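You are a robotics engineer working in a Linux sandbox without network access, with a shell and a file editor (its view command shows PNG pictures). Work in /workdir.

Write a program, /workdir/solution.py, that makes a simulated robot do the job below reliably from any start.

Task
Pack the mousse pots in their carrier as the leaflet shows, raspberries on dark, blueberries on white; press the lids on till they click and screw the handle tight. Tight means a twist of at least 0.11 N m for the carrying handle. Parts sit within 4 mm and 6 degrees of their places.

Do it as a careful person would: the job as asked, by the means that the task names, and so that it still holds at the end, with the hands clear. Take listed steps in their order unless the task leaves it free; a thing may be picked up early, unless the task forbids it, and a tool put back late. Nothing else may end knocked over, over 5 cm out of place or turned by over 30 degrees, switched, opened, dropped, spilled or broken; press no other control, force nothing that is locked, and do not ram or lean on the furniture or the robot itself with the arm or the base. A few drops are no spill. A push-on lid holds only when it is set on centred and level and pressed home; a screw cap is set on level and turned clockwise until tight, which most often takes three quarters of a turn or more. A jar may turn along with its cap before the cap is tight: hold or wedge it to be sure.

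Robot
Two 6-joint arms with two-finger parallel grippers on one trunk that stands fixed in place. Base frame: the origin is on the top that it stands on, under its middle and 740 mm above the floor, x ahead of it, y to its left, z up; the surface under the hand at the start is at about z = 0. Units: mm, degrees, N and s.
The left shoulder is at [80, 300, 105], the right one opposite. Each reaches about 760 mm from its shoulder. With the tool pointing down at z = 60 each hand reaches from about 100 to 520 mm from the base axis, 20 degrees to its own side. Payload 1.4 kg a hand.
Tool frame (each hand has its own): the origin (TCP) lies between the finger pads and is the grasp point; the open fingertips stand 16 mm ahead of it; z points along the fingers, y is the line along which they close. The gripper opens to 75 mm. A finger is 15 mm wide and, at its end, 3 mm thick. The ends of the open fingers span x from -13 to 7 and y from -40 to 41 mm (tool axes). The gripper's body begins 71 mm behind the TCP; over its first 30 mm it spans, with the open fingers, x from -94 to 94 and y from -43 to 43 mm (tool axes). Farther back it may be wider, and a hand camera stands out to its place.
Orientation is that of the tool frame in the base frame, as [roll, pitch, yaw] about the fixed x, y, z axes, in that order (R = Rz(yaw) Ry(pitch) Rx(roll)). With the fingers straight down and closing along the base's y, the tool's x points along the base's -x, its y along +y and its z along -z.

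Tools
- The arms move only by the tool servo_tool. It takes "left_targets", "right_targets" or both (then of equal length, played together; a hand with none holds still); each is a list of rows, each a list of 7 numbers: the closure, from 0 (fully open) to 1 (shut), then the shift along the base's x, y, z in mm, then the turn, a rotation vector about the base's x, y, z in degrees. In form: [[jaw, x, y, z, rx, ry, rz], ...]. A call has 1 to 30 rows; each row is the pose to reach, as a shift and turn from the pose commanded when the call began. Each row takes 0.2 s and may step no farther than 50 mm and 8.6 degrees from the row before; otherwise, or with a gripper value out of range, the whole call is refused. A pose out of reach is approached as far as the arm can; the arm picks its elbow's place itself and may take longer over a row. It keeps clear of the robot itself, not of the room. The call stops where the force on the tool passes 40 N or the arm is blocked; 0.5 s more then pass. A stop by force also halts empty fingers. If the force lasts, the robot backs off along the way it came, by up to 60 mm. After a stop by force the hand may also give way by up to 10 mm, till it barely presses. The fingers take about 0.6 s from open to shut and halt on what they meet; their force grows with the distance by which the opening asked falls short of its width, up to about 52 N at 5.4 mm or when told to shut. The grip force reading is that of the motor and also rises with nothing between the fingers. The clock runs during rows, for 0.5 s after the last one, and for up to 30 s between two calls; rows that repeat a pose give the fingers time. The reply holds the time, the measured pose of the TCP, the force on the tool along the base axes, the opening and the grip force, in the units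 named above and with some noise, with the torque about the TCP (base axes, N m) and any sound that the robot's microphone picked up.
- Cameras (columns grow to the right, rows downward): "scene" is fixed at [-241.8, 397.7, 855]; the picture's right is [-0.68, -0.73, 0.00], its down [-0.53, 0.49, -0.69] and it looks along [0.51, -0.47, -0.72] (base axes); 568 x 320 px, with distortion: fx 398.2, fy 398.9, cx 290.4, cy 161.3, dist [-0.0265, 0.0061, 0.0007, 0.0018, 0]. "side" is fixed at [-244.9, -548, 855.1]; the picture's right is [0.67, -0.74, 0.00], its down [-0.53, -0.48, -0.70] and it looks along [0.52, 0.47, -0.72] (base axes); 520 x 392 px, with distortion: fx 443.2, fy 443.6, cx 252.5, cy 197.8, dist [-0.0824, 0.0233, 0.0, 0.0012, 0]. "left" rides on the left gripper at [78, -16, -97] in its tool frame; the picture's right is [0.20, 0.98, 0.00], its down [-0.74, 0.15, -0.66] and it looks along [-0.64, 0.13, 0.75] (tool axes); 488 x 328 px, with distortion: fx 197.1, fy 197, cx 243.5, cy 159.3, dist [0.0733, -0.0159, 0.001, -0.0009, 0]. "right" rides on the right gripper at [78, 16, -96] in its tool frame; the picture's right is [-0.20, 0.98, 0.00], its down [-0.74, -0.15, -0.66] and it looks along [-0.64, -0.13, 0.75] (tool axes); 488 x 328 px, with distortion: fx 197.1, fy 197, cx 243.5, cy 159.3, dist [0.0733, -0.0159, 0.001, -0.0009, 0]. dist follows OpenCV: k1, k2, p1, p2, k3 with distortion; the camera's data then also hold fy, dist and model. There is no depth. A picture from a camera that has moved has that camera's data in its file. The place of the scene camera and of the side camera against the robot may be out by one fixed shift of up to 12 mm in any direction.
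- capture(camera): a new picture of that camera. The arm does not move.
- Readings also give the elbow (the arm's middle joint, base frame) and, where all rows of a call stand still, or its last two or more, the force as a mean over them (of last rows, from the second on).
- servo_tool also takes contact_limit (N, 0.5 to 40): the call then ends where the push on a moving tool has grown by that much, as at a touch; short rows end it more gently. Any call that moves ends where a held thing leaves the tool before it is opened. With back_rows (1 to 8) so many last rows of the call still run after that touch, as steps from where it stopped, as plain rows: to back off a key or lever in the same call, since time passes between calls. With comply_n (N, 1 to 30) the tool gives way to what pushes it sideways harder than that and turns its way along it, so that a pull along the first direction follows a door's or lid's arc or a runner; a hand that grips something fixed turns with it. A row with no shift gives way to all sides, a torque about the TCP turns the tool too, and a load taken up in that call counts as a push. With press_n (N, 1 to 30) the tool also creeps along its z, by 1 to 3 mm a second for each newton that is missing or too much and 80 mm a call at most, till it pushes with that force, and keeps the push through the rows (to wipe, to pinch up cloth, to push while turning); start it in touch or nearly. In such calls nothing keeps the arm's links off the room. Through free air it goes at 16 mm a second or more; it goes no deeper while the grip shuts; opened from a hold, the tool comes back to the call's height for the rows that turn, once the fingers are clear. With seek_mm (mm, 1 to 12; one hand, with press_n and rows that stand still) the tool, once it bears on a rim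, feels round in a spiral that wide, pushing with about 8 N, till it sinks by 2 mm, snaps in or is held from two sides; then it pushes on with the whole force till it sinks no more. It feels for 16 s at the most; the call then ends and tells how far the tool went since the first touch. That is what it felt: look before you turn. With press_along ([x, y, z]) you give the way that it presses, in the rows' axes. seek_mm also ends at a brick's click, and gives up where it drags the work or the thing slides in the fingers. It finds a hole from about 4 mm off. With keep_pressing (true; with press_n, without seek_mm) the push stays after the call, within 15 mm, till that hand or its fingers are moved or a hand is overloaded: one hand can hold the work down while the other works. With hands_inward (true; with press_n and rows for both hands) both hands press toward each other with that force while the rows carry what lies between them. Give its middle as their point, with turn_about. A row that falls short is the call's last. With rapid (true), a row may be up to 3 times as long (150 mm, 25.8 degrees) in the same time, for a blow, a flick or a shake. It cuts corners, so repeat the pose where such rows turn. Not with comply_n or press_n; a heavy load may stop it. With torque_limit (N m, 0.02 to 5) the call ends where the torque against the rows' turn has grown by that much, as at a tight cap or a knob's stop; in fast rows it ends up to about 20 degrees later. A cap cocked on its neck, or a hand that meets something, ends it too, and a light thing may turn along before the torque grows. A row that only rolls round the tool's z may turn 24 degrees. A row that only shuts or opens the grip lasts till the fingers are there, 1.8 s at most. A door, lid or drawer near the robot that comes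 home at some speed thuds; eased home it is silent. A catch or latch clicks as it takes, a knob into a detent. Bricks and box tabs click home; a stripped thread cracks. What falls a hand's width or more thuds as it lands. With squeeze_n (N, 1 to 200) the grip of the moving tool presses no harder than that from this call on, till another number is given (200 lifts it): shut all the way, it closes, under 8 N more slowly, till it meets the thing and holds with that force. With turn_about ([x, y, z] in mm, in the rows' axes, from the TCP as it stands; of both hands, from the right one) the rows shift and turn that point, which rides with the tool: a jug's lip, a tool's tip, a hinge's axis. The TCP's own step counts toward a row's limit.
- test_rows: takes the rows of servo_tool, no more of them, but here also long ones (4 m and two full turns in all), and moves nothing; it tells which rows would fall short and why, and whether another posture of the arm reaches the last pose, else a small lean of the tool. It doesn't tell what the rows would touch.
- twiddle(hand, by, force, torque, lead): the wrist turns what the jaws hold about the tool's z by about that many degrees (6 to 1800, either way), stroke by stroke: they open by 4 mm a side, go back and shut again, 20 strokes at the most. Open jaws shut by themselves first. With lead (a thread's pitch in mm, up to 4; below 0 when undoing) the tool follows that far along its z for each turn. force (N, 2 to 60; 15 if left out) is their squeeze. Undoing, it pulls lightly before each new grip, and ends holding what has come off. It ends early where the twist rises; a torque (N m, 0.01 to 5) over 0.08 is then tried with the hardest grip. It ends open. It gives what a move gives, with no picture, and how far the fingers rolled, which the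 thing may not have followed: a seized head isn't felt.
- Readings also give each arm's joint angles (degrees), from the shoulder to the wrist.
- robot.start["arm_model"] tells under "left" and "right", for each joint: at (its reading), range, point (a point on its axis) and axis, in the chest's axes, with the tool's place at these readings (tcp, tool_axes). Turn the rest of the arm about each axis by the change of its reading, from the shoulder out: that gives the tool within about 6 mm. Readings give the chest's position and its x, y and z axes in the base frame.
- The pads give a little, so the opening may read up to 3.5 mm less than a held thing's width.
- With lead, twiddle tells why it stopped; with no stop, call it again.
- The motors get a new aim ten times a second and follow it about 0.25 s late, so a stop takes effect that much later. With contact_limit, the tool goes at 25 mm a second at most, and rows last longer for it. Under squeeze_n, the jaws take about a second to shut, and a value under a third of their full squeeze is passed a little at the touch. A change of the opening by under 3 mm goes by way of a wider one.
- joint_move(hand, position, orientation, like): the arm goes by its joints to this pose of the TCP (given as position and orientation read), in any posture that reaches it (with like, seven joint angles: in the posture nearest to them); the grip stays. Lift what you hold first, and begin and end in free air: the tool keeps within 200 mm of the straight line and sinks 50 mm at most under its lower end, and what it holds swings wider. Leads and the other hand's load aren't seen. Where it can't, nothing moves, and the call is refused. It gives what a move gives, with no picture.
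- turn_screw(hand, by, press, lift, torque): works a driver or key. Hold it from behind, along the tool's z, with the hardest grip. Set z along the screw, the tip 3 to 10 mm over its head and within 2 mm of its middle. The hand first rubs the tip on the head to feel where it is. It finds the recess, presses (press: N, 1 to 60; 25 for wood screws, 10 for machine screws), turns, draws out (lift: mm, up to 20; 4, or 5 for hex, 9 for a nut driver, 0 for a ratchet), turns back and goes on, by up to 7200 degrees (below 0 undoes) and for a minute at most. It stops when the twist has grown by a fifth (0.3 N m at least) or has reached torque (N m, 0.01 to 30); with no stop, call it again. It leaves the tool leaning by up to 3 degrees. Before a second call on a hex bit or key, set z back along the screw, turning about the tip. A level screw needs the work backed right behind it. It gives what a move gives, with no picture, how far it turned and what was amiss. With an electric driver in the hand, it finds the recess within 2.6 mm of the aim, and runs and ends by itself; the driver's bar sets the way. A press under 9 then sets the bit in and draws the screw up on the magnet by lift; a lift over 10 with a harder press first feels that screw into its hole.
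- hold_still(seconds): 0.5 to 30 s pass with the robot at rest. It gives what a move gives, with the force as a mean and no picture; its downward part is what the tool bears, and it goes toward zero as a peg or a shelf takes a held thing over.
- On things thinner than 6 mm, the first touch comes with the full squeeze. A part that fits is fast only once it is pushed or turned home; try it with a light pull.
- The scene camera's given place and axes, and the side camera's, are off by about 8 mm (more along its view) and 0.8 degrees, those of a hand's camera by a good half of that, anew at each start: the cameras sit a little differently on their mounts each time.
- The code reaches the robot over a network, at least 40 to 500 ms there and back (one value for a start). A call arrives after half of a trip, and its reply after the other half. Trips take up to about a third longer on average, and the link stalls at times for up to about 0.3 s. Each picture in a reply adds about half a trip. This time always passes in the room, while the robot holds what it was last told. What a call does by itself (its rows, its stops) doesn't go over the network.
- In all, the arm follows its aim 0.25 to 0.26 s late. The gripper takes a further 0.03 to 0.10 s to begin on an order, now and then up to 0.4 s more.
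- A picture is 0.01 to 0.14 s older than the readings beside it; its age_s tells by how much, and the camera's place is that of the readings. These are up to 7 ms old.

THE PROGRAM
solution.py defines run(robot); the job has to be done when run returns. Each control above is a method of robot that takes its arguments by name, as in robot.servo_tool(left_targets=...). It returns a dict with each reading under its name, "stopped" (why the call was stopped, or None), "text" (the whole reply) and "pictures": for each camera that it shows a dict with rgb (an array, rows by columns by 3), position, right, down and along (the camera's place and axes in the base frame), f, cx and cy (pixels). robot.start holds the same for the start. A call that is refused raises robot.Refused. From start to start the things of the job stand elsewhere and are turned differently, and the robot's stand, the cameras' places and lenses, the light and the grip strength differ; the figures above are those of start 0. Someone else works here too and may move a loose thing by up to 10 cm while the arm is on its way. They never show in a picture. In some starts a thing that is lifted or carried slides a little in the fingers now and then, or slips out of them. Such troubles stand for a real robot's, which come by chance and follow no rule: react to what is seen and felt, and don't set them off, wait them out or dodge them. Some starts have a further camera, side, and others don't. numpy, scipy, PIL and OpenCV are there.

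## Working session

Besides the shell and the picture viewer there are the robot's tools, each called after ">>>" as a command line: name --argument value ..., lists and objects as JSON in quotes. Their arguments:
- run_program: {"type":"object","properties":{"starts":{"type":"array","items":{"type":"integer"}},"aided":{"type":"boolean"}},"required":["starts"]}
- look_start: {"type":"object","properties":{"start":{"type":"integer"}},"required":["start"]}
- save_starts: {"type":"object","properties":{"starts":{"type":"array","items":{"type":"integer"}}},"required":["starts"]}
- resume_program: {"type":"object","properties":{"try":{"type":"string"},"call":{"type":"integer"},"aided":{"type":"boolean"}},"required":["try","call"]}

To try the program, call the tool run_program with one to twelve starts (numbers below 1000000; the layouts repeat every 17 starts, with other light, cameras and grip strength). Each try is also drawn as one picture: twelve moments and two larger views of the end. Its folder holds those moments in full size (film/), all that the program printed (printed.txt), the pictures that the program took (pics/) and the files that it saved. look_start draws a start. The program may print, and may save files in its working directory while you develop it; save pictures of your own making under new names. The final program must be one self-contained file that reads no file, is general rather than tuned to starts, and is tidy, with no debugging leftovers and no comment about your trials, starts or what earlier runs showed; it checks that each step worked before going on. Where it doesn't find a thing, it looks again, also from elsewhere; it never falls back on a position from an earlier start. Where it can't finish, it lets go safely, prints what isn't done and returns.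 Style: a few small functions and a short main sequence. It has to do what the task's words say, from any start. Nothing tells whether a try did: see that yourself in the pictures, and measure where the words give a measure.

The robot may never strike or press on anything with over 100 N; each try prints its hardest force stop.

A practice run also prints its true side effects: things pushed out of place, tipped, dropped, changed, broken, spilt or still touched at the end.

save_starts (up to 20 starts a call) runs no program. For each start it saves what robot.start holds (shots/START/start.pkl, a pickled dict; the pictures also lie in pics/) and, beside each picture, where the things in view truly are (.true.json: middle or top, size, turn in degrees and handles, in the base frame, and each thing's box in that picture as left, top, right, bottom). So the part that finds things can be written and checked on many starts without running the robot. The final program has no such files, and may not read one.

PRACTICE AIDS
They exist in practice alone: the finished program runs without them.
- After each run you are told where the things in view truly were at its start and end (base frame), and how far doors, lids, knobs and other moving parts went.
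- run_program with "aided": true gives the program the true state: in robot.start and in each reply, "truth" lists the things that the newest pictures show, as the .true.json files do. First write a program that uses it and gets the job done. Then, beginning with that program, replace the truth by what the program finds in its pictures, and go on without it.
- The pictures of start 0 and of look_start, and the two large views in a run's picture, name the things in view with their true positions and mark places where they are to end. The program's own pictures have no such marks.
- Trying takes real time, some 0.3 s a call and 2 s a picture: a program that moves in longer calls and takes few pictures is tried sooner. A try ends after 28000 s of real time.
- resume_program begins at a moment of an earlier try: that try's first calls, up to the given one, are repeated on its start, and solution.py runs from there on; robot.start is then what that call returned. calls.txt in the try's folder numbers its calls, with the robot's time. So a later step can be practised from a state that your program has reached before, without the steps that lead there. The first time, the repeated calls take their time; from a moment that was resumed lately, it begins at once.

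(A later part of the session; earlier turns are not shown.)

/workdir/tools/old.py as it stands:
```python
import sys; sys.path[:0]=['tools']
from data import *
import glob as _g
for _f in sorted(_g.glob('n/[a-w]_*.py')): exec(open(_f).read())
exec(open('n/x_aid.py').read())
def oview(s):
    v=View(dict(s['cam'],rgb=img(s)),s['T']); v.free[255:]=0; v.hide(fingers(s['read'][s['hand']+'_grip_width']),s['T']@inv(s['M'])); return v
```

View /workdir/v/a.png

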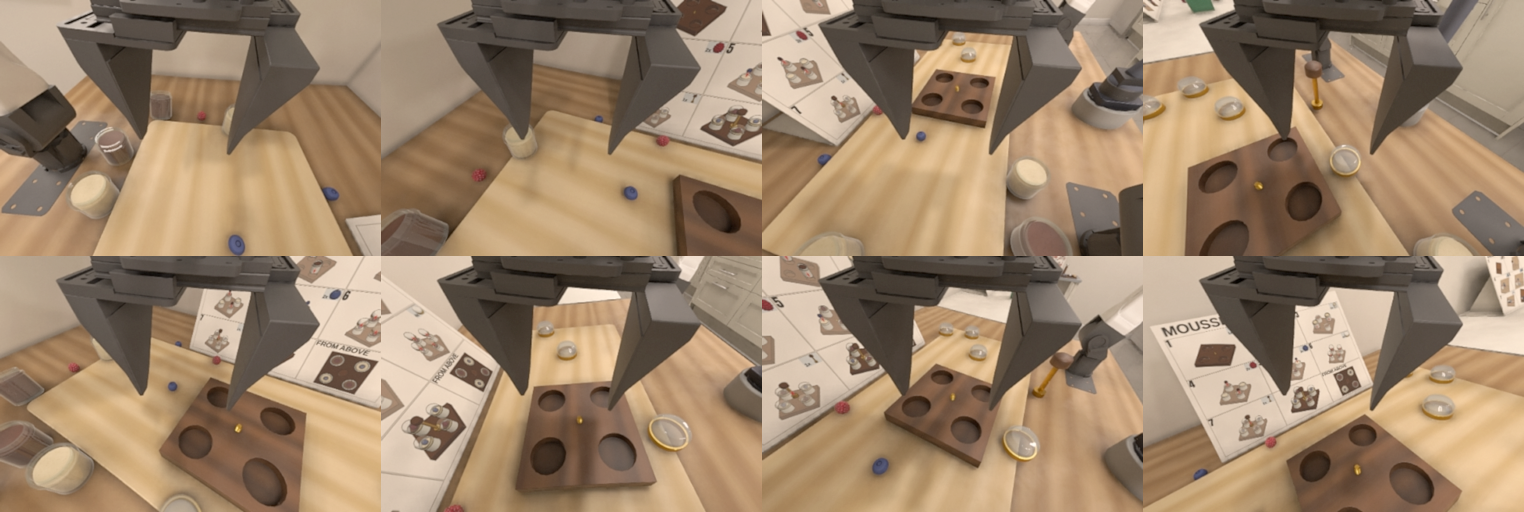

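```bash
cd /workdir && ls && ls n && cat n/a_geo.py n/b_vis.py
```

```text
mk
n
pics
runs
shots
solution.py
src
start0
tools
v
a_geo.py
b_vis.py
c_arm.py
d_cal.py
e3.py
e4.py
e5.py
e6.py
x_aid.py
"""Packs the mousse pots, berries and lids into their carrier and screws its handle on.

Poses are 4x4 matrices in mm, angles are in degrees.  A thing's frame lies in the middle
of its foot with z along its axis; the carrier's lies in the middle of its top.
"""
import math
from itertools import product

import cv2
import numpy as np
from numpy.linalg import inv, norm
from scipy.optimize import least_squares
from scipy.spatial.transform import Rotation

# ---------------------------------------------------------------- geometry

SIDE = {"left": 1, "right": -1}
LIMITS = np.array([[-148, 148], [-88, 118], [2, 175], [-88, 88], [-88, 88], [-118, 118]])
LINKS = np.array([264, 252.2, 74])
ELBOW_CRANK = 13.77
WRIST_TO_TCP = (44, 0, 166.4)
DOWN = np.diag([-1.0, 1, -1, 1])


def shift(x=0, y=0, z=0):
    T = np.eye(4)
    T[:3, 3] = x, y, z
    return T


def turn(x=0, y=0, z=0):
    T = np.eye(4)
    T[:3, :3] = cv2.Rodrigues(np.radians([x, y, z]))[0]
    return T


def from_vector(v):
    return shift(*v[:3]) @ turn(*v[3:])


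def to_vector(T):
    return np.r_[T[:3, 3], Rotation.from_matrix(T[:3, :3]).as_rotvec(degrees=True)]


def apply(T, points):
    return np.asarray(points, float) @ T[:3, :3].T + T[:3, 3]


def tilt(T):
    return math.degrees(math.acos(np.clip(T[2, 2], -1, 1)))


def heading(v):
    return math.degrees(math.atan2(v[1], v[0]))


def tool(point, yaw, lean=0):
    """Tool at the point with its fingers down, swung by lean toward the heading yaw."""
    return shift(*point) @ turn(z=yaw) @ turn(y=-lean) @ DOWN


def shoulder(hand):
    return np.array([60, 300 * SIDE[hand], 105.0])


def link_angles(q):
    return np.radians([q[1], q[1] + q[2] - ELBOW_CRANK, q[1] + q[2] + q[3]])


def forward(hand, q):
    a = link_angles(q)
    wrist = shift(*shoulder(hand)) @ turn(z=q[0]) @ shift(20 + LINKS @ np.sin(a), 0, LINKS @ np.cos(a))
    return wrist @ turn(y=sum(q[1:4])) @ turn(x=-q[4]) @ turn(z=q[5]) @ shift(*WRIST_TO_TCP)


def inverse(hand, T):
    """Joint angles for a tool pose; not numbers where the arm is too short."""
    w = T[:3, 3] - T[:3, :3] @ WRIST_TO_TCP - shoulder(hand)
    A = turn(z=-heading(w)) @ T
    pitch = math.atan2(A[0, 2], A[2, 2]) % (2 * math.pi)
    upper, fore, last = LINKS
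    r, h = math.hypot(w[0], w[1]) - 20 - last * math.sin(pitch), w[2] - last * math.cos(pitch)
    c = (r * r + h * h - upper**2 - fore**2) / (2 * upper * fore)
    if abs(c) > 1:
        return np.full(6, np.nan)
    q2 = math.atan2(r, h) - math.atan2(fore * math.sqrt(1 - c * c), upper + fore * c)
    q3 = math.acos(c) + math.radians(ELBOW_CRANK)
    q5, q6 = math.asin(min(max(A[1, 2], -1), 1)), math.atan2(A[1, 0], A[1, 1])
    return np.degrees([math.atan2(w[1], w[0]), q2, q3, pitch - q2 - q3, q5, q6])


def margin(q):
    """Degrees left to the nearest joint limit."""
    return -99 if np.isnan(q[0]) else min((q - LIMITS[:, 0]).min(), (LIMITS[:, 1] - q).min())


def ease(n):
    return (1 - np.cos(np.pi * np.arange(1, n + 1) / n)) / 2


# ---------------------------------------------------------------- shapes
# A shape is a list of convex parts: their points, and how R, G and B change from outside to inside.

DARK = np.array([-0.33, -0.33, -0.33])
GOLD = np.array([0.5, 0.5, -1])
GLASS = np.array([-1.5, 0, 1.5])
BROWN = np.array([0.3, -0.8, -0.3])
CREAM = np.array([1, 1, -1.0])
RED = np.array([0.7, -1, 0])
BLUE = np.array([-0.7, -0.3, 0.6])

BOARD_TOP, CARRIER_TOP = 15, 39
WELLS = [(49, 49), (-49, -49), (49, -49), (-49, 49)]


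def lathe(*rings, centre=(0, 0)):
    a = np.linspace(0, 2 * np.pi, 48, endpoint=False)
    return np.vstack([np.c_[r * np.cos(a), r * np.sin(a), 0 * a] + (*centre, z) for r, z in rings])


def pot(mousse, surface):
    return [(lathe((24, 0), (25, 1), (26.5, 47), (26.5, 49), (25, 58)), GLASS),
            (lathe((21.5, 52)), surface), (lathe((22, 4), (22, 52)), mousse)]


SHAPES = {
    "carrier": [(np.array(list(product((-88.0, 88), (-88, 88), (-24, 0)))), DARK)]
    + [(lathe((25.8, 0), centre=well), DARK) for well in WELLS],
    "dark pot": pot(BROWN, np.array([0.7, -1, -0.4])),
    "white pot": pot(CREAM, CREAM),
    "raspberry": [(lathe((8, 0), (11, 5), (11, 10), (8, 17), (3, 20)), RED)],
    "blueberry": [(lathe((5, 0), (9, 3), (10.5, 8), (9, 13), (4, 17)), BLUE)],
    "lid": [(lathe((27, 0), (27, 8)), GOLD), (lathe((25.5, 8), (25.5, 18), (23, 27), (18, 32)), GLASS)],
    "handle": [(lathe((12, 0), (12, 14)), GOLD), (lathe((5, 14), (5, 90)), GOLD),
               (lathe((12, 90), (18, 95), (18, 109), (12, 114)), BROWN)],
}
FINGER = np.array([(5.4, 0.1, 13.9), (6.4, 2.5, 14.7), (6.5, 7.6, -13.5), (6.5, 22.4, -49), (6.6, 21.5, -63.6),
                   (-6.3, 0, 13.4), (-39.5, 1.1, -26.9)])


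def fingers(width):
    return [((FINGER[part] + (0, width / 2, 0)) * (1, side, 1), DARK)
            for side in (1, -1) for part in ([0, 1, 2, 5, 6], [2, 3, 4, 6])]


# ---------------------------------------------------------------- pictures

def camera_pose(picture):
    T = shift(*picture["position"])
    T[:3, :3] = Rotation.from_matrix(np.c_[picture["right"], picture["down"], picture["along"]]).as_matrix()
    return T


class View:
    """A picture with the pose of its camera; `free` is 0 where the hand hides the scene."""

    def __init__(self, picture, pose):
        self.picture, self.pose = picture, pose
        self.rgb = cv2.GaussianBlur(np.asarray(picture["rgb"], np.float32) / 255, (0, 0), 0.7)
        self.free = np.ones(self.rgb.shape[:2], np.uint8)

    def flat(self, points):
        seen = (points - self.pose[:3, 3]) @ self.pose[:3, :3]
        return seen[..., :2] / np.maximum(seen[..., 2:], 5)

    def pixels(self, points):
        lens, flat = self.picture, self.flat(points)
        k1, k2, p1, p2, _ = lens["dist"]
        x, y = flat[..., 0], flat[..., 1]
        r = np.minimum(x * x + y * y, 3)
        k = 1 + k1 * r + k2 * r * r
        u = x * k + 2 * p1 * x * y + p2 * (r + 2 * x * x)
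        v = y * k + 2 * p2 * x * y + p1 * (r + 2 * y * y)
        return np.stack([u * lens["f"] + lens["cx"], v * lens["fy"] + lens["cy"]], -1)

    def outline(self, points, step=2.5):
        """Evenly spaced points on the outline of a convex part, with their pixels and outward normals."""
        flat = self.flat(points) * self.picture["f"]
        ring = cv2.convexHull(flat.astype(np.float32), returnPoints=False)[:, 0]
        ring = np.r_[ring, ring[0]]
        run = np.r_[0, np.cumsum(np.minimum(norm(np.diff(flat[ring], axis=0), axis=1), 600))]
        at = np.arange(step / 2, run[-1], step)
        k = np.searchsorted(run, at) - 1
        side = points[ring[k + 1]] - points[ring[k]]
        spots = points[ring[k]] + side * ((at - run[k]) / (run[k + 1] - run[k]))[:, None]
        pixels = self.pixels(spots)
        normals = (self.pixels(spots + 0.001 * side) - pixels)[:, ::-1] * (1, -1)
        return spots, pixels, normals / (norm(normals, axis=1, keepdims=True) + 1e-12)

    def hide(self, shape, T):
        for points, _ in shape:
            ring = [self.outline(apply(T, points))[1].round().astype(np.int32)]
            cv2.fillPoly(self.free, ring, 0)
            cv2.polylines(self.free, ring, True, 0, 8)

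    def contours(self, shape, T):
        """The visible outline points of a shape: places, pixels, normals and colour changes."""
        parts = [self.outline(apply(T, points)) for points, _ in shape]
        colours = np.repeat([colour for _, colour in shape], [len(part[0]) for part in parts], axis=0)
        spots, pixels, normals = map(np.concatenate, zip(*parts))
        seen = sample(self.free, pixels[None], cv2.INTER_NEAREST, cv2.BORDER_CONSTANT)[0] > 0
        return spots[seen], pixels[seen], normals[seen], colours[seen]

    def edges(self, shape, T, reach):
        """For each outline point: how far off the nearest edge is, its strength, and how a move of T shifts it."""
        spots, pixels, normals, colours = self.contours(shape, T)
        if not len(spots):
            return np.zeros((0, 8))
        across = np.arange(-reach - 1.5, reach + 1.6, 0.5)
        lines = pixels[:, None] + across[:, None] * normals[:, None]
        tone = sum(sample(self.rgb, lines + a * normals[:, None, ::-1] * (-1, 1)) for a in (-1, 0, 1)) / 3
        step = ((tone[:, :-4] - tone[:, 4:]) / (tone.mean(1, keepdims=True) + 0.02) * colours[:, None]).sum(-1)
        before, here, after, across = step[:, :-2], step[:, 1:-1], step[:, 2:], across[3:-3]
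        peaks = np.where((here >= before) & (here >= after), np.maximum(here, 0), 0)
        best = np.arange(len(spots)), (peaks * np.exp(-0.5 * (across / reach) ** 2)).argmax(1)
        fine = np.clip((before - after)[best] / ((before - 2 * here + after)[best] - 1e-9), -1, 1) / 4
        slope = ((self.pixels(spots[:, None] + 0.01 * T[:3, :3].T) - pixels[:, None]) * normals[:, None]).sum(-1) * 100
        return np.c_[across[best[1]] + fine, peaks[best], slope, np.radians(np.cross(apply(inv(T), spots), slope))]


def sample(image, pixels, how=cv2.INTER_LINEAR, border=cv2.BORDER_REPLICATE):
    return cv2.remap(image, np.clip(pixels, -99, 9999).astype(np.float32), None, how, borderMode=border)


def fit(views, shape, guess, spread, reaches=(12, 8, 5, 3, 2, 2)):
    """Moves a shape till its outline lies on edges; gives its pose and the share of the outline that was found."""
    T, prior = guess, np.diag(1 / np.square(spread))
    for reach in reaches:
        edges = np.vstack([view.edges(shape, T, reach) for view in views])
        if len(edges) < 8:
            return T, 0
        off, strength, J = edges[:, 0], edges[:, 1], edges[:, 2:]
        move, moved = np.zeros(6), to_vector(inv(guess) @ T)
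        for scale in np.geomspace(reach, max(0.5, reach / 5), 5):
            weight = (np.minimum(strength / 0.12, 1) / (1 + ((off - J @ move) / scale) ** 2)) ** 2
            move = np.linalg.solve(J.T @ (J * weight[:, None]) + prior, J.T @ (weight * off) - prior @ moved)
        T = T @ from_vector(move)
    return T, weight.mean()


def slide(view, shape, guess, reach):
    """Coarse search: swings a shape about the camera, by up to reach pixels, to where it meets the most edges."""
    spots, _, normals, colours = view.contours(shape, guess)
    if not len(spots):
        return guess
    slopes = np.gradient(cv2.GaussianBlur(np.log(view.rgb + 0.02), (0, 0), 1.5), axis=(1, 0))
    angles = np.degrees(np.arange(-reach, reach + 1, 2) / view.picture["f"])
    swings = [view.pose @ turn(a, b) @ inv(view.pose) for a in angles for b in angles]
    pixels = np.stack([view.pixels(apply(T, spots)) for T in swings])
    step = -sum((sample(slope, pixels) * colours).sum(-1) * normals[:, k] for k, slope in enumerate(slopes))
    return swings[np.clip(step, -0.01, 0.06).sum(1).argmax()] @ guess
```

```bash
cd /workdir && cat n/c_arm.py n/d_cal.py n/x_aid.py n/e6.py mk ds.py
```

```text
# ---------------------------------------------------------------- arms

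FRICTION = np.array([0.17, 0.55, 0.4, 0.25, 0.28, 0.3])  # how far each joint trails its aim
# Spread of the readings' errors: joint zeros, sag of two joints, the tool's and the base's pose.
ERROR_SPREAD = np.r_[0.3, 0.3, 0.3, 2.5, 2.5, 2.5, 0.55, 0.4, 0.5, 0.5, 0.7, 0.28, 0.28, 0.28, 1, 1.3, 1, 0.2, 0.6, 0.3]
FINGERTIP = (0, 0, 16)
PARKED = np.array([0, -20, 50, 30, 0, 0.0])
CLEAR_HEIGHT = 150  # nothing that stands loose on the table is as high


class Trouble(Exception):
    """A step did not work."""


class Arm:
    """One arm with its camera, moved in true poses: its readings are corrected by `errors`."""

    def __init__(self, robot, hand):
        self.robot, self.hand = robot, hand
        self.read(robot.start)
        self.home = self.aim = self.q
        self.opening, self.lowest = 75, FINGERTIP
        self.mount = inv(forward(hand, self.q)) @ camera_pose(robot.start["pictures"][hand])
        self.set_errors(np.zeros(len(ERROR_SPREAD)))

    def read(self, reply):
        T = shift(*reply[self.hand + "_position"])
        T[:3, :3] = Rotation.from_euler("xyz", reply[self.hand + "_orientation"], degrees=True).as_matrix()
        self.q = inverse(self.hand, T)
        self.width = reply[self.hand + "_grip_width"]
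        self.force = np.array(reply.get(self.hand + "_mean force", reply[self.hand + "_ft_force"]))
        self.reply = reply

    def set_errors(self, scaled):
        self.errors = e = scaled * ERROR_SPREAD
        read, bent = (forward(self.hand, q)[:3, 3] for q in (self.home, self.home + self.bend(self.home)))
        self.tool_error = from_vector(e[8:14])
        self.base_error = shift(*read) @ from_vector(e[14:]) @ shift(*-bent)

    def bend(self, q):
        s = np.sin(link_angles(q))
        return self.errors[:6] + [0, self.errors[6] * (s @ (1, 0.5, 0.15)), 0, self.errors[7] * s[2], 0, 0]

    def pose_at(self, q):
        return self.base_error @ forward(self.hand, q + self.bend(q)) @ self.tool_error

    def joints_for(self, T):
        q = inverse(self.hand, inv(self.base_error) @ T @ inv(self.tool_error))
        return q - self.bend(q - self.errors[:6])

    @property
    def pose(self):
        return self.pose_at(self.q)

    def rows(self, aims):
        start = forward(self.hand, self.aim)
        poses = [forward(self.hand, q) for q in aims]
        jaw = 1 - self.opening / 75
        return np.array([[jaw, *(T - start)[:3, 3], *to_vector(T @ inv(start))[3:]] for T in poses])

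    def command(self, aims, **options):
        """Sends joint aims as they are; tells whether all of them were played."""
        for i in range(0, len(aims), 30):
            part = aims[i:i + 30]
            self.read(self.robot.servo_tool(**{self.hand + "_targets": self.rows(part).tolist()}, **options))
            if self.reply["stopped"] or "out of reach" in self.reply["text"]:
                self.aim = self.q
                return False
            self.aim = part[-1]
        return True

    def follow(self, path, **options):
        """Goes through joint angles, each joint aiming ahead by what its friction holds it back."""
        if min(map(margin, path)) < -2:
            raise Trouble(f"a pose is beyond the {self.hand} arm's reach")
        lead = np.clip(self.aim - self.q, -1.2 * FRICTION, 1.2 * FRICTION)
        self.aim, aims = self.q + lead, []
        for before, q in zip([self.q, *path], path):
            lead = np.clip(lead + 2 * (q - before), -FRICTION, FRICTION)
            aims.append(q + lead)
        return self.command(aims, **options)

    def line(self, T, step=30, **options):
        """Goes straight to a pose, by at most step mm a row."""
        start = self.pose
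        way = to_vector(inv(start) @ T)
        n = math.ceil(1.6 * max(norm(way[:3]) / step, norm(way[3:]) / 7) + 1e-6)
        return self.follow([self.joints_for(start @ from_vector(way * t)) for t in ease(n)], **options)

    def swing(self, T):
        """Goes to a pose with all joints turning evenly."""
        way = self.joints_for(T) - self.q
        poses = [forward(self.hand, self.q + way * t) for t in np.linspace(0, 1, 11)]
        steps = np.array([to_vector(inv(a) @ b) for a, b in zip(poses, poses[1:])])
        n = math.ceil(16 * max(norm(steps[:, :3], axis=1).max() / 42, norm(steps[:, 3:], axis=1).max() / 7) + 1e-6)
        return self.follow([self.q + way * t for t in ease(n)])

    def raised(self, T):
        """The pose above T that is clear of everything, leaned outward as far as the reach demands."""
        low = apply(T, self.lowest)
        up = shift(z=max(0, CLEAR_HEIGHT - low[2], CLEAR_HEIGHT + 25 - T[2, 3]))
        out = shift(*low) @ turn(z=heading(low - shoulder(self.hand)))
        for lean in range(0, 75, 2):
            high = up @ out @ turn(y=-lean) @ inv(out) @ T
            if margin(self.joints_for(high)) > 2:
                return high
        raise Trouble(f"the {self.hand} arm can't rise here")

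    def travel(self, T):
        for stop in (self.raised(self.pose), self.raised(T), T):
            if abs(self.joints_for(stop) - self.q).max() > 2:
                self.swing(stop)
        if norm((self.pose - T)[:3, 3]) > 20:
            raise Trouble(f"the {self.hand} arm was held up on its way")

    def park(self):
        if abs(self.q - PARKED).max() > 10:
            self.travel(self.pose_at(PARKED))

    def settle(self, T, within=0.8):
        for _ in range(5):
            if norm((self.pose - T)[:3, 3] * (1, 1, 0.4)) < within:
                break
            self.follow([self.joints_for(T)] * 2)

    def grip(self, opening, squeeze=200):
        self.opening = opening
        self.command([self.aim] * 3, squeeze_n=squeeze)

    def look(self):
        self.read(self.robot.hold_still(seconds=0.5))
        picture = self.robot.capture(camera=self.hand)["pictures"][self.hand]
        view = View(picture, self.pose @ self.mount)
        view.arm, view.q = self, self.q
        view.free[255:] = 0
        view.hide(fingers(self.width), self.pose)
        return view


# ---------------------------------------------------------------- calibration

def look_from(arm, point, yaw, roll=0):
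    """A picture from high over a point, or from as near to it as the arm comes with ease."""
    away = (point - shoulder(arm.hand)) * (1, 1, 0)
    point = point + away * (np.clip(norm(away), 180, 470) / norm(away) - 1)
    arm.travel(arm.raised(tool(point, yaw) @ turn(x=roll)))
    return arm.look()


def survey(arm):
    side = SIDE[arm.hand]
    stops = (300, 240, 85), (330, 280, 10), (280, 280, -85), (240, 90, -130), (270, 90, 20)
    return [look_from(arm, np.array([x, y * side, 0]), yaw * side) for x, y, yaw in stops]


def calibrate_mount(arm):
    """Finds where the camera sits on the hand from the outline of the fingers."""
    arm.swing(tool(shoulder(arm.hand) + (300, 0, 225), 0, 60))
    view = arm.look()
    view.free[:250] = 1
    shape = fingers(75)
    T, found = fit([view], shape, slide(view, shape, arm.pose, 20), (5, 5, 5, 3, 3, 3))
    arm.mount = inv(T) @ view.pose
    return found


def carrier_views(arm, carrier):
    """Looks at the carrier from several sides; gives the joint angles and its pose in the camera for each."""
    centre, sights = carrier[:3, 3], []
    toward = heading(centre - shoulder(arm.hand))
    for yaw, back, z, roll in ((-60, 40, 0, 0), (-30, 110, 0, 12), (0, 20, 210, -12), (0, 130, 0, 0), (30, 60, 200, 12), (60, 60, 0, 0)):
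        view = look_from(arm, apply(shift(*centre[:2]) @ turn(z=toward + yaw), (-back, 0, z)), toward + yaw, roll)
        shape = SHAPES["carrier"]
        seen, found = fit([view], shape, slide(view, shape, carrier, 24), (15, 15, 15, 4, 4, 4))
        print('cal', arm.hand, round(found, 2), to_vector(inv(carrier) @ seen).round(1))  #D
        if found > 0.55:
            sights.append((arm.q, inv(arm.pose) @ seen))
    return sights


def calibrate_arms(arms, sights, carrier):
    """Finds the errors of both arms' readings that make all their sights of the level carrier agree."""
    def placed(x):
        return carrier @ shift(x[0], x[1]) @ turn(z=x[2])

    def misfit(x):
        out, back = [x[3:]], inv(placed(x))
        for arm, errors in zip(arms, np.split(x[3:], 2)):
            arm.set_errors(errors)
            out += [to_vector(back @ arm.pose_at(q) @ T) / (0.6, 0.6, 0.6, 0.2, 0.2, 0.2) for q, T in sights[arm]]
        return np.concatenate(out)

    x = least_squares(misfit, np.zeros(3 + 2 * len(ERROR_SPREAD)), loss="soft_l1", f_scale=2, max_nfev=12).x
    r = misfit(x)
    print('calib', x.round(1), r[40:].reshape(-1, 6).std(0).round(2))  #D
    return placed(x)


np.set_printoptions(suppress=True,linewidth=200,precision=2)
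NAMES={'pot carrier':'carrier','dark mousse pot':'dark pot','white mousse pot':'white pot','raspberry':'raspberry','blueberry':'blueberry','dome lid':'lid','carrying handle':'handle'}
import pickle
class Spy:
    def __init__(s,r): s.r=r; s.start=r.start; s.Refused=r.Refused; s.truth=r.start.get('truth'); s.n=0
    def __getattr__(s,n):
        def f(**k):
            r=getattr(s.r,n)(**k); s.n+=1
            if n=='capture': s.truth=r.get('truth')
            return r
        return f
def tpose(t): return shift(*t['centre'][:2],t['foot_top_z'][0]+24*('carrier' in t['name']))@turn(z=(t['yaw']+45)%90-45)
def things(T,k): return [t for t in T if NAMES.get(t['name'])==k]
STD=('position','orientation','ft_force','mean force','torque','grip_width','gripper_force','joint angles','elbow','joints allow','chest','time_s')
def extra(r): return (' | '.join(l for l in r['text'].split('\n') if not any(s in l.split(':')[0] and len(l.split(':')[0])<55 for s in STD))).replace('the force on the tool changed by as much as was asked','touch').replace("; the commanded pose now lies on the row's line, as far along as the tool got",'')
def say(a,tag,T=None):
    r=a.reply; h=a.hand
    print(f"#{a.robot.n} t{r['time_s']} {tag}",a.pose[:3,3].round(1) if T is None else np.r_[(a.pose-T)[:3,3],to_vector(a.pose@inv(T))[3:]].round(1),'lag',(a.aim-a.q).round(1),'F',a.force.round(1),'M',r[h+'_torque'],'w',a.width,'g',r[h+'_gripper_force'],extra(r))
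def tru(a,k,near):
    a.robot.capture(camera=a.hand); L=things(a.robot.truth,k)
    if not L: print('   truth none'); return
    t=min(L,key=lambda t:norm(np.array(t['centre'][:2])-near[:2])); print('   truth',k,(np.array(t['centre'][:2])-near[:2]).round(1),t['foot_top_z'],'tilt',t['tilt'],'yaw',t['yaw'],{x:y for x,y in t.items() if x not in('name','centre','foot_top_z','tilt','yaw','size')}); return t
def setup(robot):
    robot=Spy(robot); T=robot.truth; arms=[Arm(robot,h) for h in SIDE]; C=tpose(things(T,'carrier')[0]); S={}
    for a in arms: park(a)
    for a in arms:
        print('mount',calibrate_mount(a)); S[a]=carrier_views(a,C); park(a)
    C2=calibrate_arms(arms,S,C); G=C@inv(C2)
    for a in arms: a.base_error=G@a.base_error
    print('STATE',robot.n); pickle.dump((T,C,[{k:v for k,v in a.__dict__.items() if k in('errors','base_error','tool_error','mount','home')} for a in arms]),open('state.pkl','wb'))
    return robot,arms,T,C
def resume(robot,f):
    robot=Spy(robot); T,C,D=pickle.load(open(f,'rb'))
    if not robot.start.get('pictures') or len(robot.start['pictures'])<3: robot.start=dict(robot.start,pictures={h:robot.capture(camera=h)['pictures'][h] for h in SIDE})
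    arms=[Arm(robot,h) for h in SIDE]
    for a,d in zip(arms,D): a.__dict__.update(d)
    return robot,arms,T,C
def aim(a,p,lean,dy=0): return tool(p,heading(np.array(p)-shoulder(a.hand))+dy,lean)
def pick(a,t,h,lean,opening=75,sq=200):
    P=tpose(t); G=aim(a,P[:3,3]+(0,0,h),lean); a.opening=opening
    travel(a,shift(z=45)@G); a.line(G,15); a.settle(G)
    a.grip(0,sq); say(a,'shut',G); tt=tru(a,NAMES[t['name']],P[:3,3])
    a.line(shift(z=40)@G,15)
def autolean(a,*ps,l0=15):
    for l in range(l0,60,3):
        if all(margin(a.joints_for(aim(a,p,l)))>3 for p in ps): print('lean',l); return l
VIEWS=[]
_look=Arm.look
def look(self):
    v=_look(self); v.truth=self.robot.truth; v.width=self.width; v.n=self.robot.n; VIEWS.append(v); return v
Arm.look=look
def dump(robot,arms,**k):
    pickle.dump(dict(k,truth=robot.start.get('truth'),arms=[{k:v for k,v in a.__dict__.items() if k not in('robot','reply')} for a in arms],
      views=[dict(hand=v.arm.hand,q=v.q,width=v.width,n=v.n,truth=v.truth,tag=getattr(v,'tag',''),lens={k:x for k,x in v.picture.items() if k!='rgb'}) for v in VIEWS]),open('data.pkl','wb'))
def run(robot):
    robot=Spy(robot); T=robot.truth; arms=[Arm(robot,h) for h in SIDE]; C=tpose(things(T,'carrier')[0]); S={}
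    for a in arms: a.line(a.raised(a.pose),15); calibrate_mount(a)
    arms[0].park()
    for a in arms[::-1]: survey(a); S[a]=carrier_views(a,C); a.park()
    C2=calibrate_arms(arms,S,C); dump(robot,arms,carrier=C2)
#!/bin/sh
cat n/[a-w]_*.py n/x_aid.py n/$1.py | grep -v "print('cal'" | sed "s/print('calib', x.round(1), /print('calib', [len(s) for s in sights.values()], /" > solution.pycat: ds.py: No such file or directory
```

```bash
cd /workdir && ls tools v runs src | head -120 && cat tools/ds.py tools/fake.py tools/g3.py tools/g4.py tools/lst2.py tools/old.py tools/data.py
```

```text
runs:
002_start11
003_start12
004_start11
004_start2
004_start6
004_start9
005_start2
005_start5
005_start8
005_start9
006_start12
007_start12
007_start4
008_start12
009_start12
010_start12
011_start12
012_start12
013_start12
014_start17
014_start18
014_start19
014_start20
014_start22
014_start23
014_start25
014_start26
014_start28
014_start30
014_start31
014_start32

src:
e1.py
e2.py
kin.py
mv.py
vis.py

tools:
c1.py
c2.py
c3.py
c4.py
cal.py
data.py
ds.py
f1.py
fake.py
g1.py
g2.py
g3.py
g4.py
k1.py
k2.py
lst.py
lst2.py
mont.py
old.py
plot.py
s1.py

v:
a.png
cal.pkl
car.pkl
g.pkl
from old import *
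import warnings; warnings.simplefilter('ignore')
def load2(run,align=True,upto=None):
    d=pickle.load(open(f'runs/{run}/data.pkl','rb')); arms={}
    for x in d['arms']: a=Arm.__new__(Arm); a.__dict__.update(x); arms[a.hand]=a
    fs=sorted([f for f in glob.glob(f'runs/{run}/pics/*.png') if '/000_' not in f],key=lambda f:int(f.split('/')[-1].split('_')[0]))
    G=np.eye(4)
    if align and d.get('truth'): G=shift(*(tpose(things(d['truth'],'carrier')[0])-d['carrier'])[:3,3])
    V=[]
    for s,f in list(zip(d['views'],fs))[:upto]:
        a=arms[s['hand']]; assert s['hand'] in f; P=G@a.pose_at(s['q'])
        v=View(dict(s['lens'],rgb=cv2.imread(f)[...,::-1].copy()),P@a.mount); v.free[255:]=0; v.hide(fingers(s['width']),P)
        v.arm=a; v.q=s['q']; v.tool=P; v.truth=s['truth']; v.tag=s['tag']; v.n=s['n']; v.file=f; v.width=s['width']; V.append(v)
    T={}
    for v in V[2:24]:
        for t in v.truth or []: T[(t['name'],tuple(np.round(np.array(t['centre'])/8)))]=t
    d['all']=list(T.values()); return V,arms,d
SURVEYS=[f'014_start{n}' for n in(17,18,19,20,22,23,25,26,28,30,31,32)]
def show(v,k=1,g=.75): return cv2.resize((((v.picture['rgb']/255.)**g)*255).astype('u1'),None,fx=k,fy=k,interpolation=cv2.INTER_CUBIC)
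def crop(v,c,mm,size=200,shapes=(),text=''):
    u=v.pixels(np.array(c,float)); k=size/(mm*197/max(apply(inv(v.pose),c)[2],30))
    im=cv2.warpAffine(show(v),np.array([[-k,0,size/2+u[0]*k],[0,-k,size/2+u[1]*k]]),(size,size),flags=cv2.INTER_CUBIC)
    for (sh,T),col in zip(shapes,[(0,255,0),(255,0,255),(0,255,255)]*9):
        for p in v.contours(sh,T)[1]: cv2.circle(im,tuple(np.round(size/2-(p-u)*k).astype(int).tolist()),0 if size<250 else 1,col,-1)
    cv2.putText(im,text,(2,12),0,.42,(255,255,0)); return im
exec(open('solution.py').read())
class Fake:
    Refused=ValueError
    def __init__(s,n=12):
        s.start=pickle.load(open(f'shots/{n}/start.pkl','rb')); s.r=dict(s.start,stopped=None,text=''); s.t=0; s.low=[]
    def servo_tool(s,**k):
        for h in SIDE:
            if h+'_targets' in k:
                rows=np.array(k[h+'_targets']); p=np.array(s.r[h+'_position']); R=Rotation.from_euler('xyz',s.r[h+'_orientation'],degrees=True)
                Rs=Rotation.from_rotvec(np.vstack([[0,0,0],rows[:,4:]]),degrees=True)
                assert norm(np.diff(np.vstack([[0,0,0],rows[:,1:4]]),axis=0),axis=1).max()<50 and np.degrees((Rs[1:]*Rs[:-1].inv()).magnitude()).max()<8.6
                s.low.append(round(min(0,rows[-1,3])-rows[:,3].min()))
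                s.r[h+'_position']=p+rows[-1,1:4]; s.r[h+'_orientation']=(Rs[-1]*R).as_euler('xyz',degrees=True); s.t+=len(rows)*.2+.5
        return dict(s.r)
    def hold_still(s,**k): return dict(s.r)
    def capture(s,camera): return s.start
if __name__=='__main__':
  for c in((333,-60),(235,-225),(229,226),(409,-57),(214,-72)):
    r=Spy(Fake())
    for h in SIDE:
        a=Arm(r,h); a.line(a.raised(a.pose),15); calibrate_mount(a); a.park(); survey(a); carrier_views(a,shift(*c,39)); a.park()
    print(r.r.t,r.r.low)
from old import *
D=pickle.load(open('v/cal.pkl','rb')); ims=[]
g=np.mgrid[620:60:-3,760:-560:-3].astype(float)
for run in('004_start6','004_start11','005_start8','005_start5'):
    S=D[run]; V=[]
    for h in SIDE:
        Vh=[oview(s) for s in [s for s in S if s['hand']==h and s['tag']=='survey']+[s for s in S if s['hand']==h and 'carrier' in s['tag'][0]][:5]]
        for v in Vh:
            L=np.log(cv2.GaussianBlur(v.rgb,(0,0),1.2)+.02); v.c=np.dstack([L[...,0]-L[...,1],L[...,1]-L[...,2],L[...,1]])
        P=np.vstack([v.c[:120].reshape(-1,3) for v in Vh]); P=P[P[:,1]>np.percentile(P[:,1],30)]; P=P[P[:,0]<np.percentile(P[:,0],60)]; m=np.median(P,0); print(run,h,m)
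        for v in Vh: v.c-=m
        V+=Vh
    for z in(22,42):
        X=np.dstack([g[0],g[1],0*g[0]+z]); A=[]
        for v in V:
            u=v.pixels(X); a=sample(v.c,u); e=v.pose[:3,3]-X
            a[(sample(v.free,u,0,0)==0)|(e[...,2]<.5*norm(e,axis=-1))]=np.nan; A.append(a)
        a=np.nanmedian(A,0); im=np.dstack([128+a[...,0]*300,128+a[...,2]*80,128-a[...,1]*600]); ims.append(np.clip(np.nan_to_num(im),0,255).astype('u1'))
grid([cv2.resize(i,None,fx=1.6,fy=1.6) for i in ims],2,'v/a.png')
from ds import *
ims=[]; R={}
for run in SURVEYS:
    V,arms,d=load2(run); V=V[2:]; row={}
    B=[t for t in d['all'] if 'board' in t['name']][0]['centre']; LF=[t for t in d['all'] if 'leaflet' in t['name']][0]['centre']
    P={'board':np.array(B)+[(x,y,7) for x in range(-140,140,13) for y in range(-340,340,40)],'table':np.array(B)+[(x,y,-8) for x in range(-140,140,7) for y in(-420,-400,400,420)],
       'wall':np.array([(x,B[1]+550,z) for x in range(100,600,50) for z in(40,80)]),'leaflet':np.array([(LF[0]-85,LF[1]+y,18) for y in range(-180,180,20)])}
    for t in d['all']:
        k=NAMES.get(t['name']); c=np.array(t['centre'])
        if k=='carrier': P[k]=apply(tpose(t),[(x,y,0) for x,y in((0,60),(60,0),(0,-60),(-60,0))])
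        elif k and t['tilt']<5: P[k]=np.vstack([P.get(k,np.zeros((0,3))),c+(0,0,-50*(k=='handle')+4*(k=='lid'))])
    for h in SIDE:
        o={}
        for k,X in P.items():
            A=[]
            for v in V:
                if v.arm.hand!=h: continue
                u=v.pixels(X[None].astype(float)); e=v.pose[:3,3]-X; ok=(sample(v.free,u,0,0)[0]>0)&(e[:,2]>.5*norm(e,axis=1))
                L=np.log(sample(cv2.GaussianBlur(v.rgb,(0,0),1),u)[0][ok]+.02); A+=list(np.c_[L[:,0]-L[:,1],L[:,1]-L[:,2],L[:,1]])
            if len(A)>2: o[k]=np.array(A)
        m=np.median(o['board'],0); print(run[4:],h,m,end=' | ')
        for k in o: R.setdefault(k,[]).append(o[k]-m)
    print()
for k in R:
    A=np.vstack(R[k]); M=np.array([np.median(a,0) for a in R[k]]); print(f'{k:10}',np.median(A,0),'mad',1.48*np.median(abs(A-np.median(A,0)),0),'medians',M.min(0),M.max(0))
grid([show(v,.78)[::-1,::-1] for v in V[11:19]],4,'v/a.png')
import json,sys,glob
for s in map(int,sys.argv[1:]):
    T={}
    for f in glob.glob(f'shots/{s}/pics/*.true.json'):
        for t in json.load(open(f))['things']: T[(t['name'],tuple(t['centre']))]=t
    o=[]
    for (n,c),t in sorted(T.items()):
        n={'pot carrier':'CAR','dark mousse pot':'D','white mousse pot':'W','raspberry':'r','blueberry':'b','dome lid':'L','carrying handle':'H','maple board':'B','mousse pot leaflet':'LF'}[n]
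        o.append(f"{n}({c[0]:.0f},{c[1]:.0f},{c[2]:.0f}"+(f" y{t['yaw']:.0f}" if n in('CAR',) or t['tilt']>4 else '')+(f" T{t['tilt']}" if t['tilt']>0 else '')+")")
    print(s,len(T),' '.join(o))
import sys; sys.path[:0]=['tools']
from data import *
import glob as _g
for _f in sorted(_g.glob('n/[a-w]_*.py')): exec(open(_f).read())
exec(open('n/x_aid.py').read())
def oview(s):
    v=View(dict(s['cam'],rgb=img(s)),s['T']); v.free[255:]=0; v.hide(fingers(s['read'][s['hand']+'_grip_width']),s['T']@inv(s['M'])); return v
import pickle,glob,json,cv2,numpy as np
np.set_printoptions(suppress=True,linewidth=170)
def load(run):
    log,shots=pickle.load(open(f'/workdir/runs/{run}/log.pkl','rb'))
    fs=sorted([f for f in glob.glob(f'/workdir/runs/{run}/pics/*.png') if not f.split('/')[-1].startswith('000_')],key=lambda f:int(f.split('/')[-1].split('_')[0]))
    fs=fs[len(fs)-len(shots):]
    for s,f in zip(shots,fs):
        assert s['hand'] in f; s['file']=f
    return log,shots
def img(s): return cv2.imread(s['file'])[...,::-1].copy()
def grid(ims,cols,out):
    h=max(i.shape[0] for i in ims);w=max(i.shape[1] for i in ims)
    M=np.zeros(((len(ims)+cols-1)//cols*h,cols*w,3),np.uint8)
    for k,i in enumerate(ims): M[k//cols*h:k//cols*h+i.shape[0],k%cols*w:k%cols*w+i.shape[1]]=i
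    cv2.imwrite(out,M[...,::-1])
def proj0(c,X):
    Y=(np.array(X,float)-c['position'])@np.array([c['right'],c['down'],c['along']]).T
    x=Y[...,:2]/Y[...,2:]; r=(x*x).sum(-1,keepdims=True)
    return x*(1+c['dist'][0]*r+c['dist'][1]*r*r)*[c['f'],c['fy']]+[c['cx'],c['cy']],Y[...,2]
```

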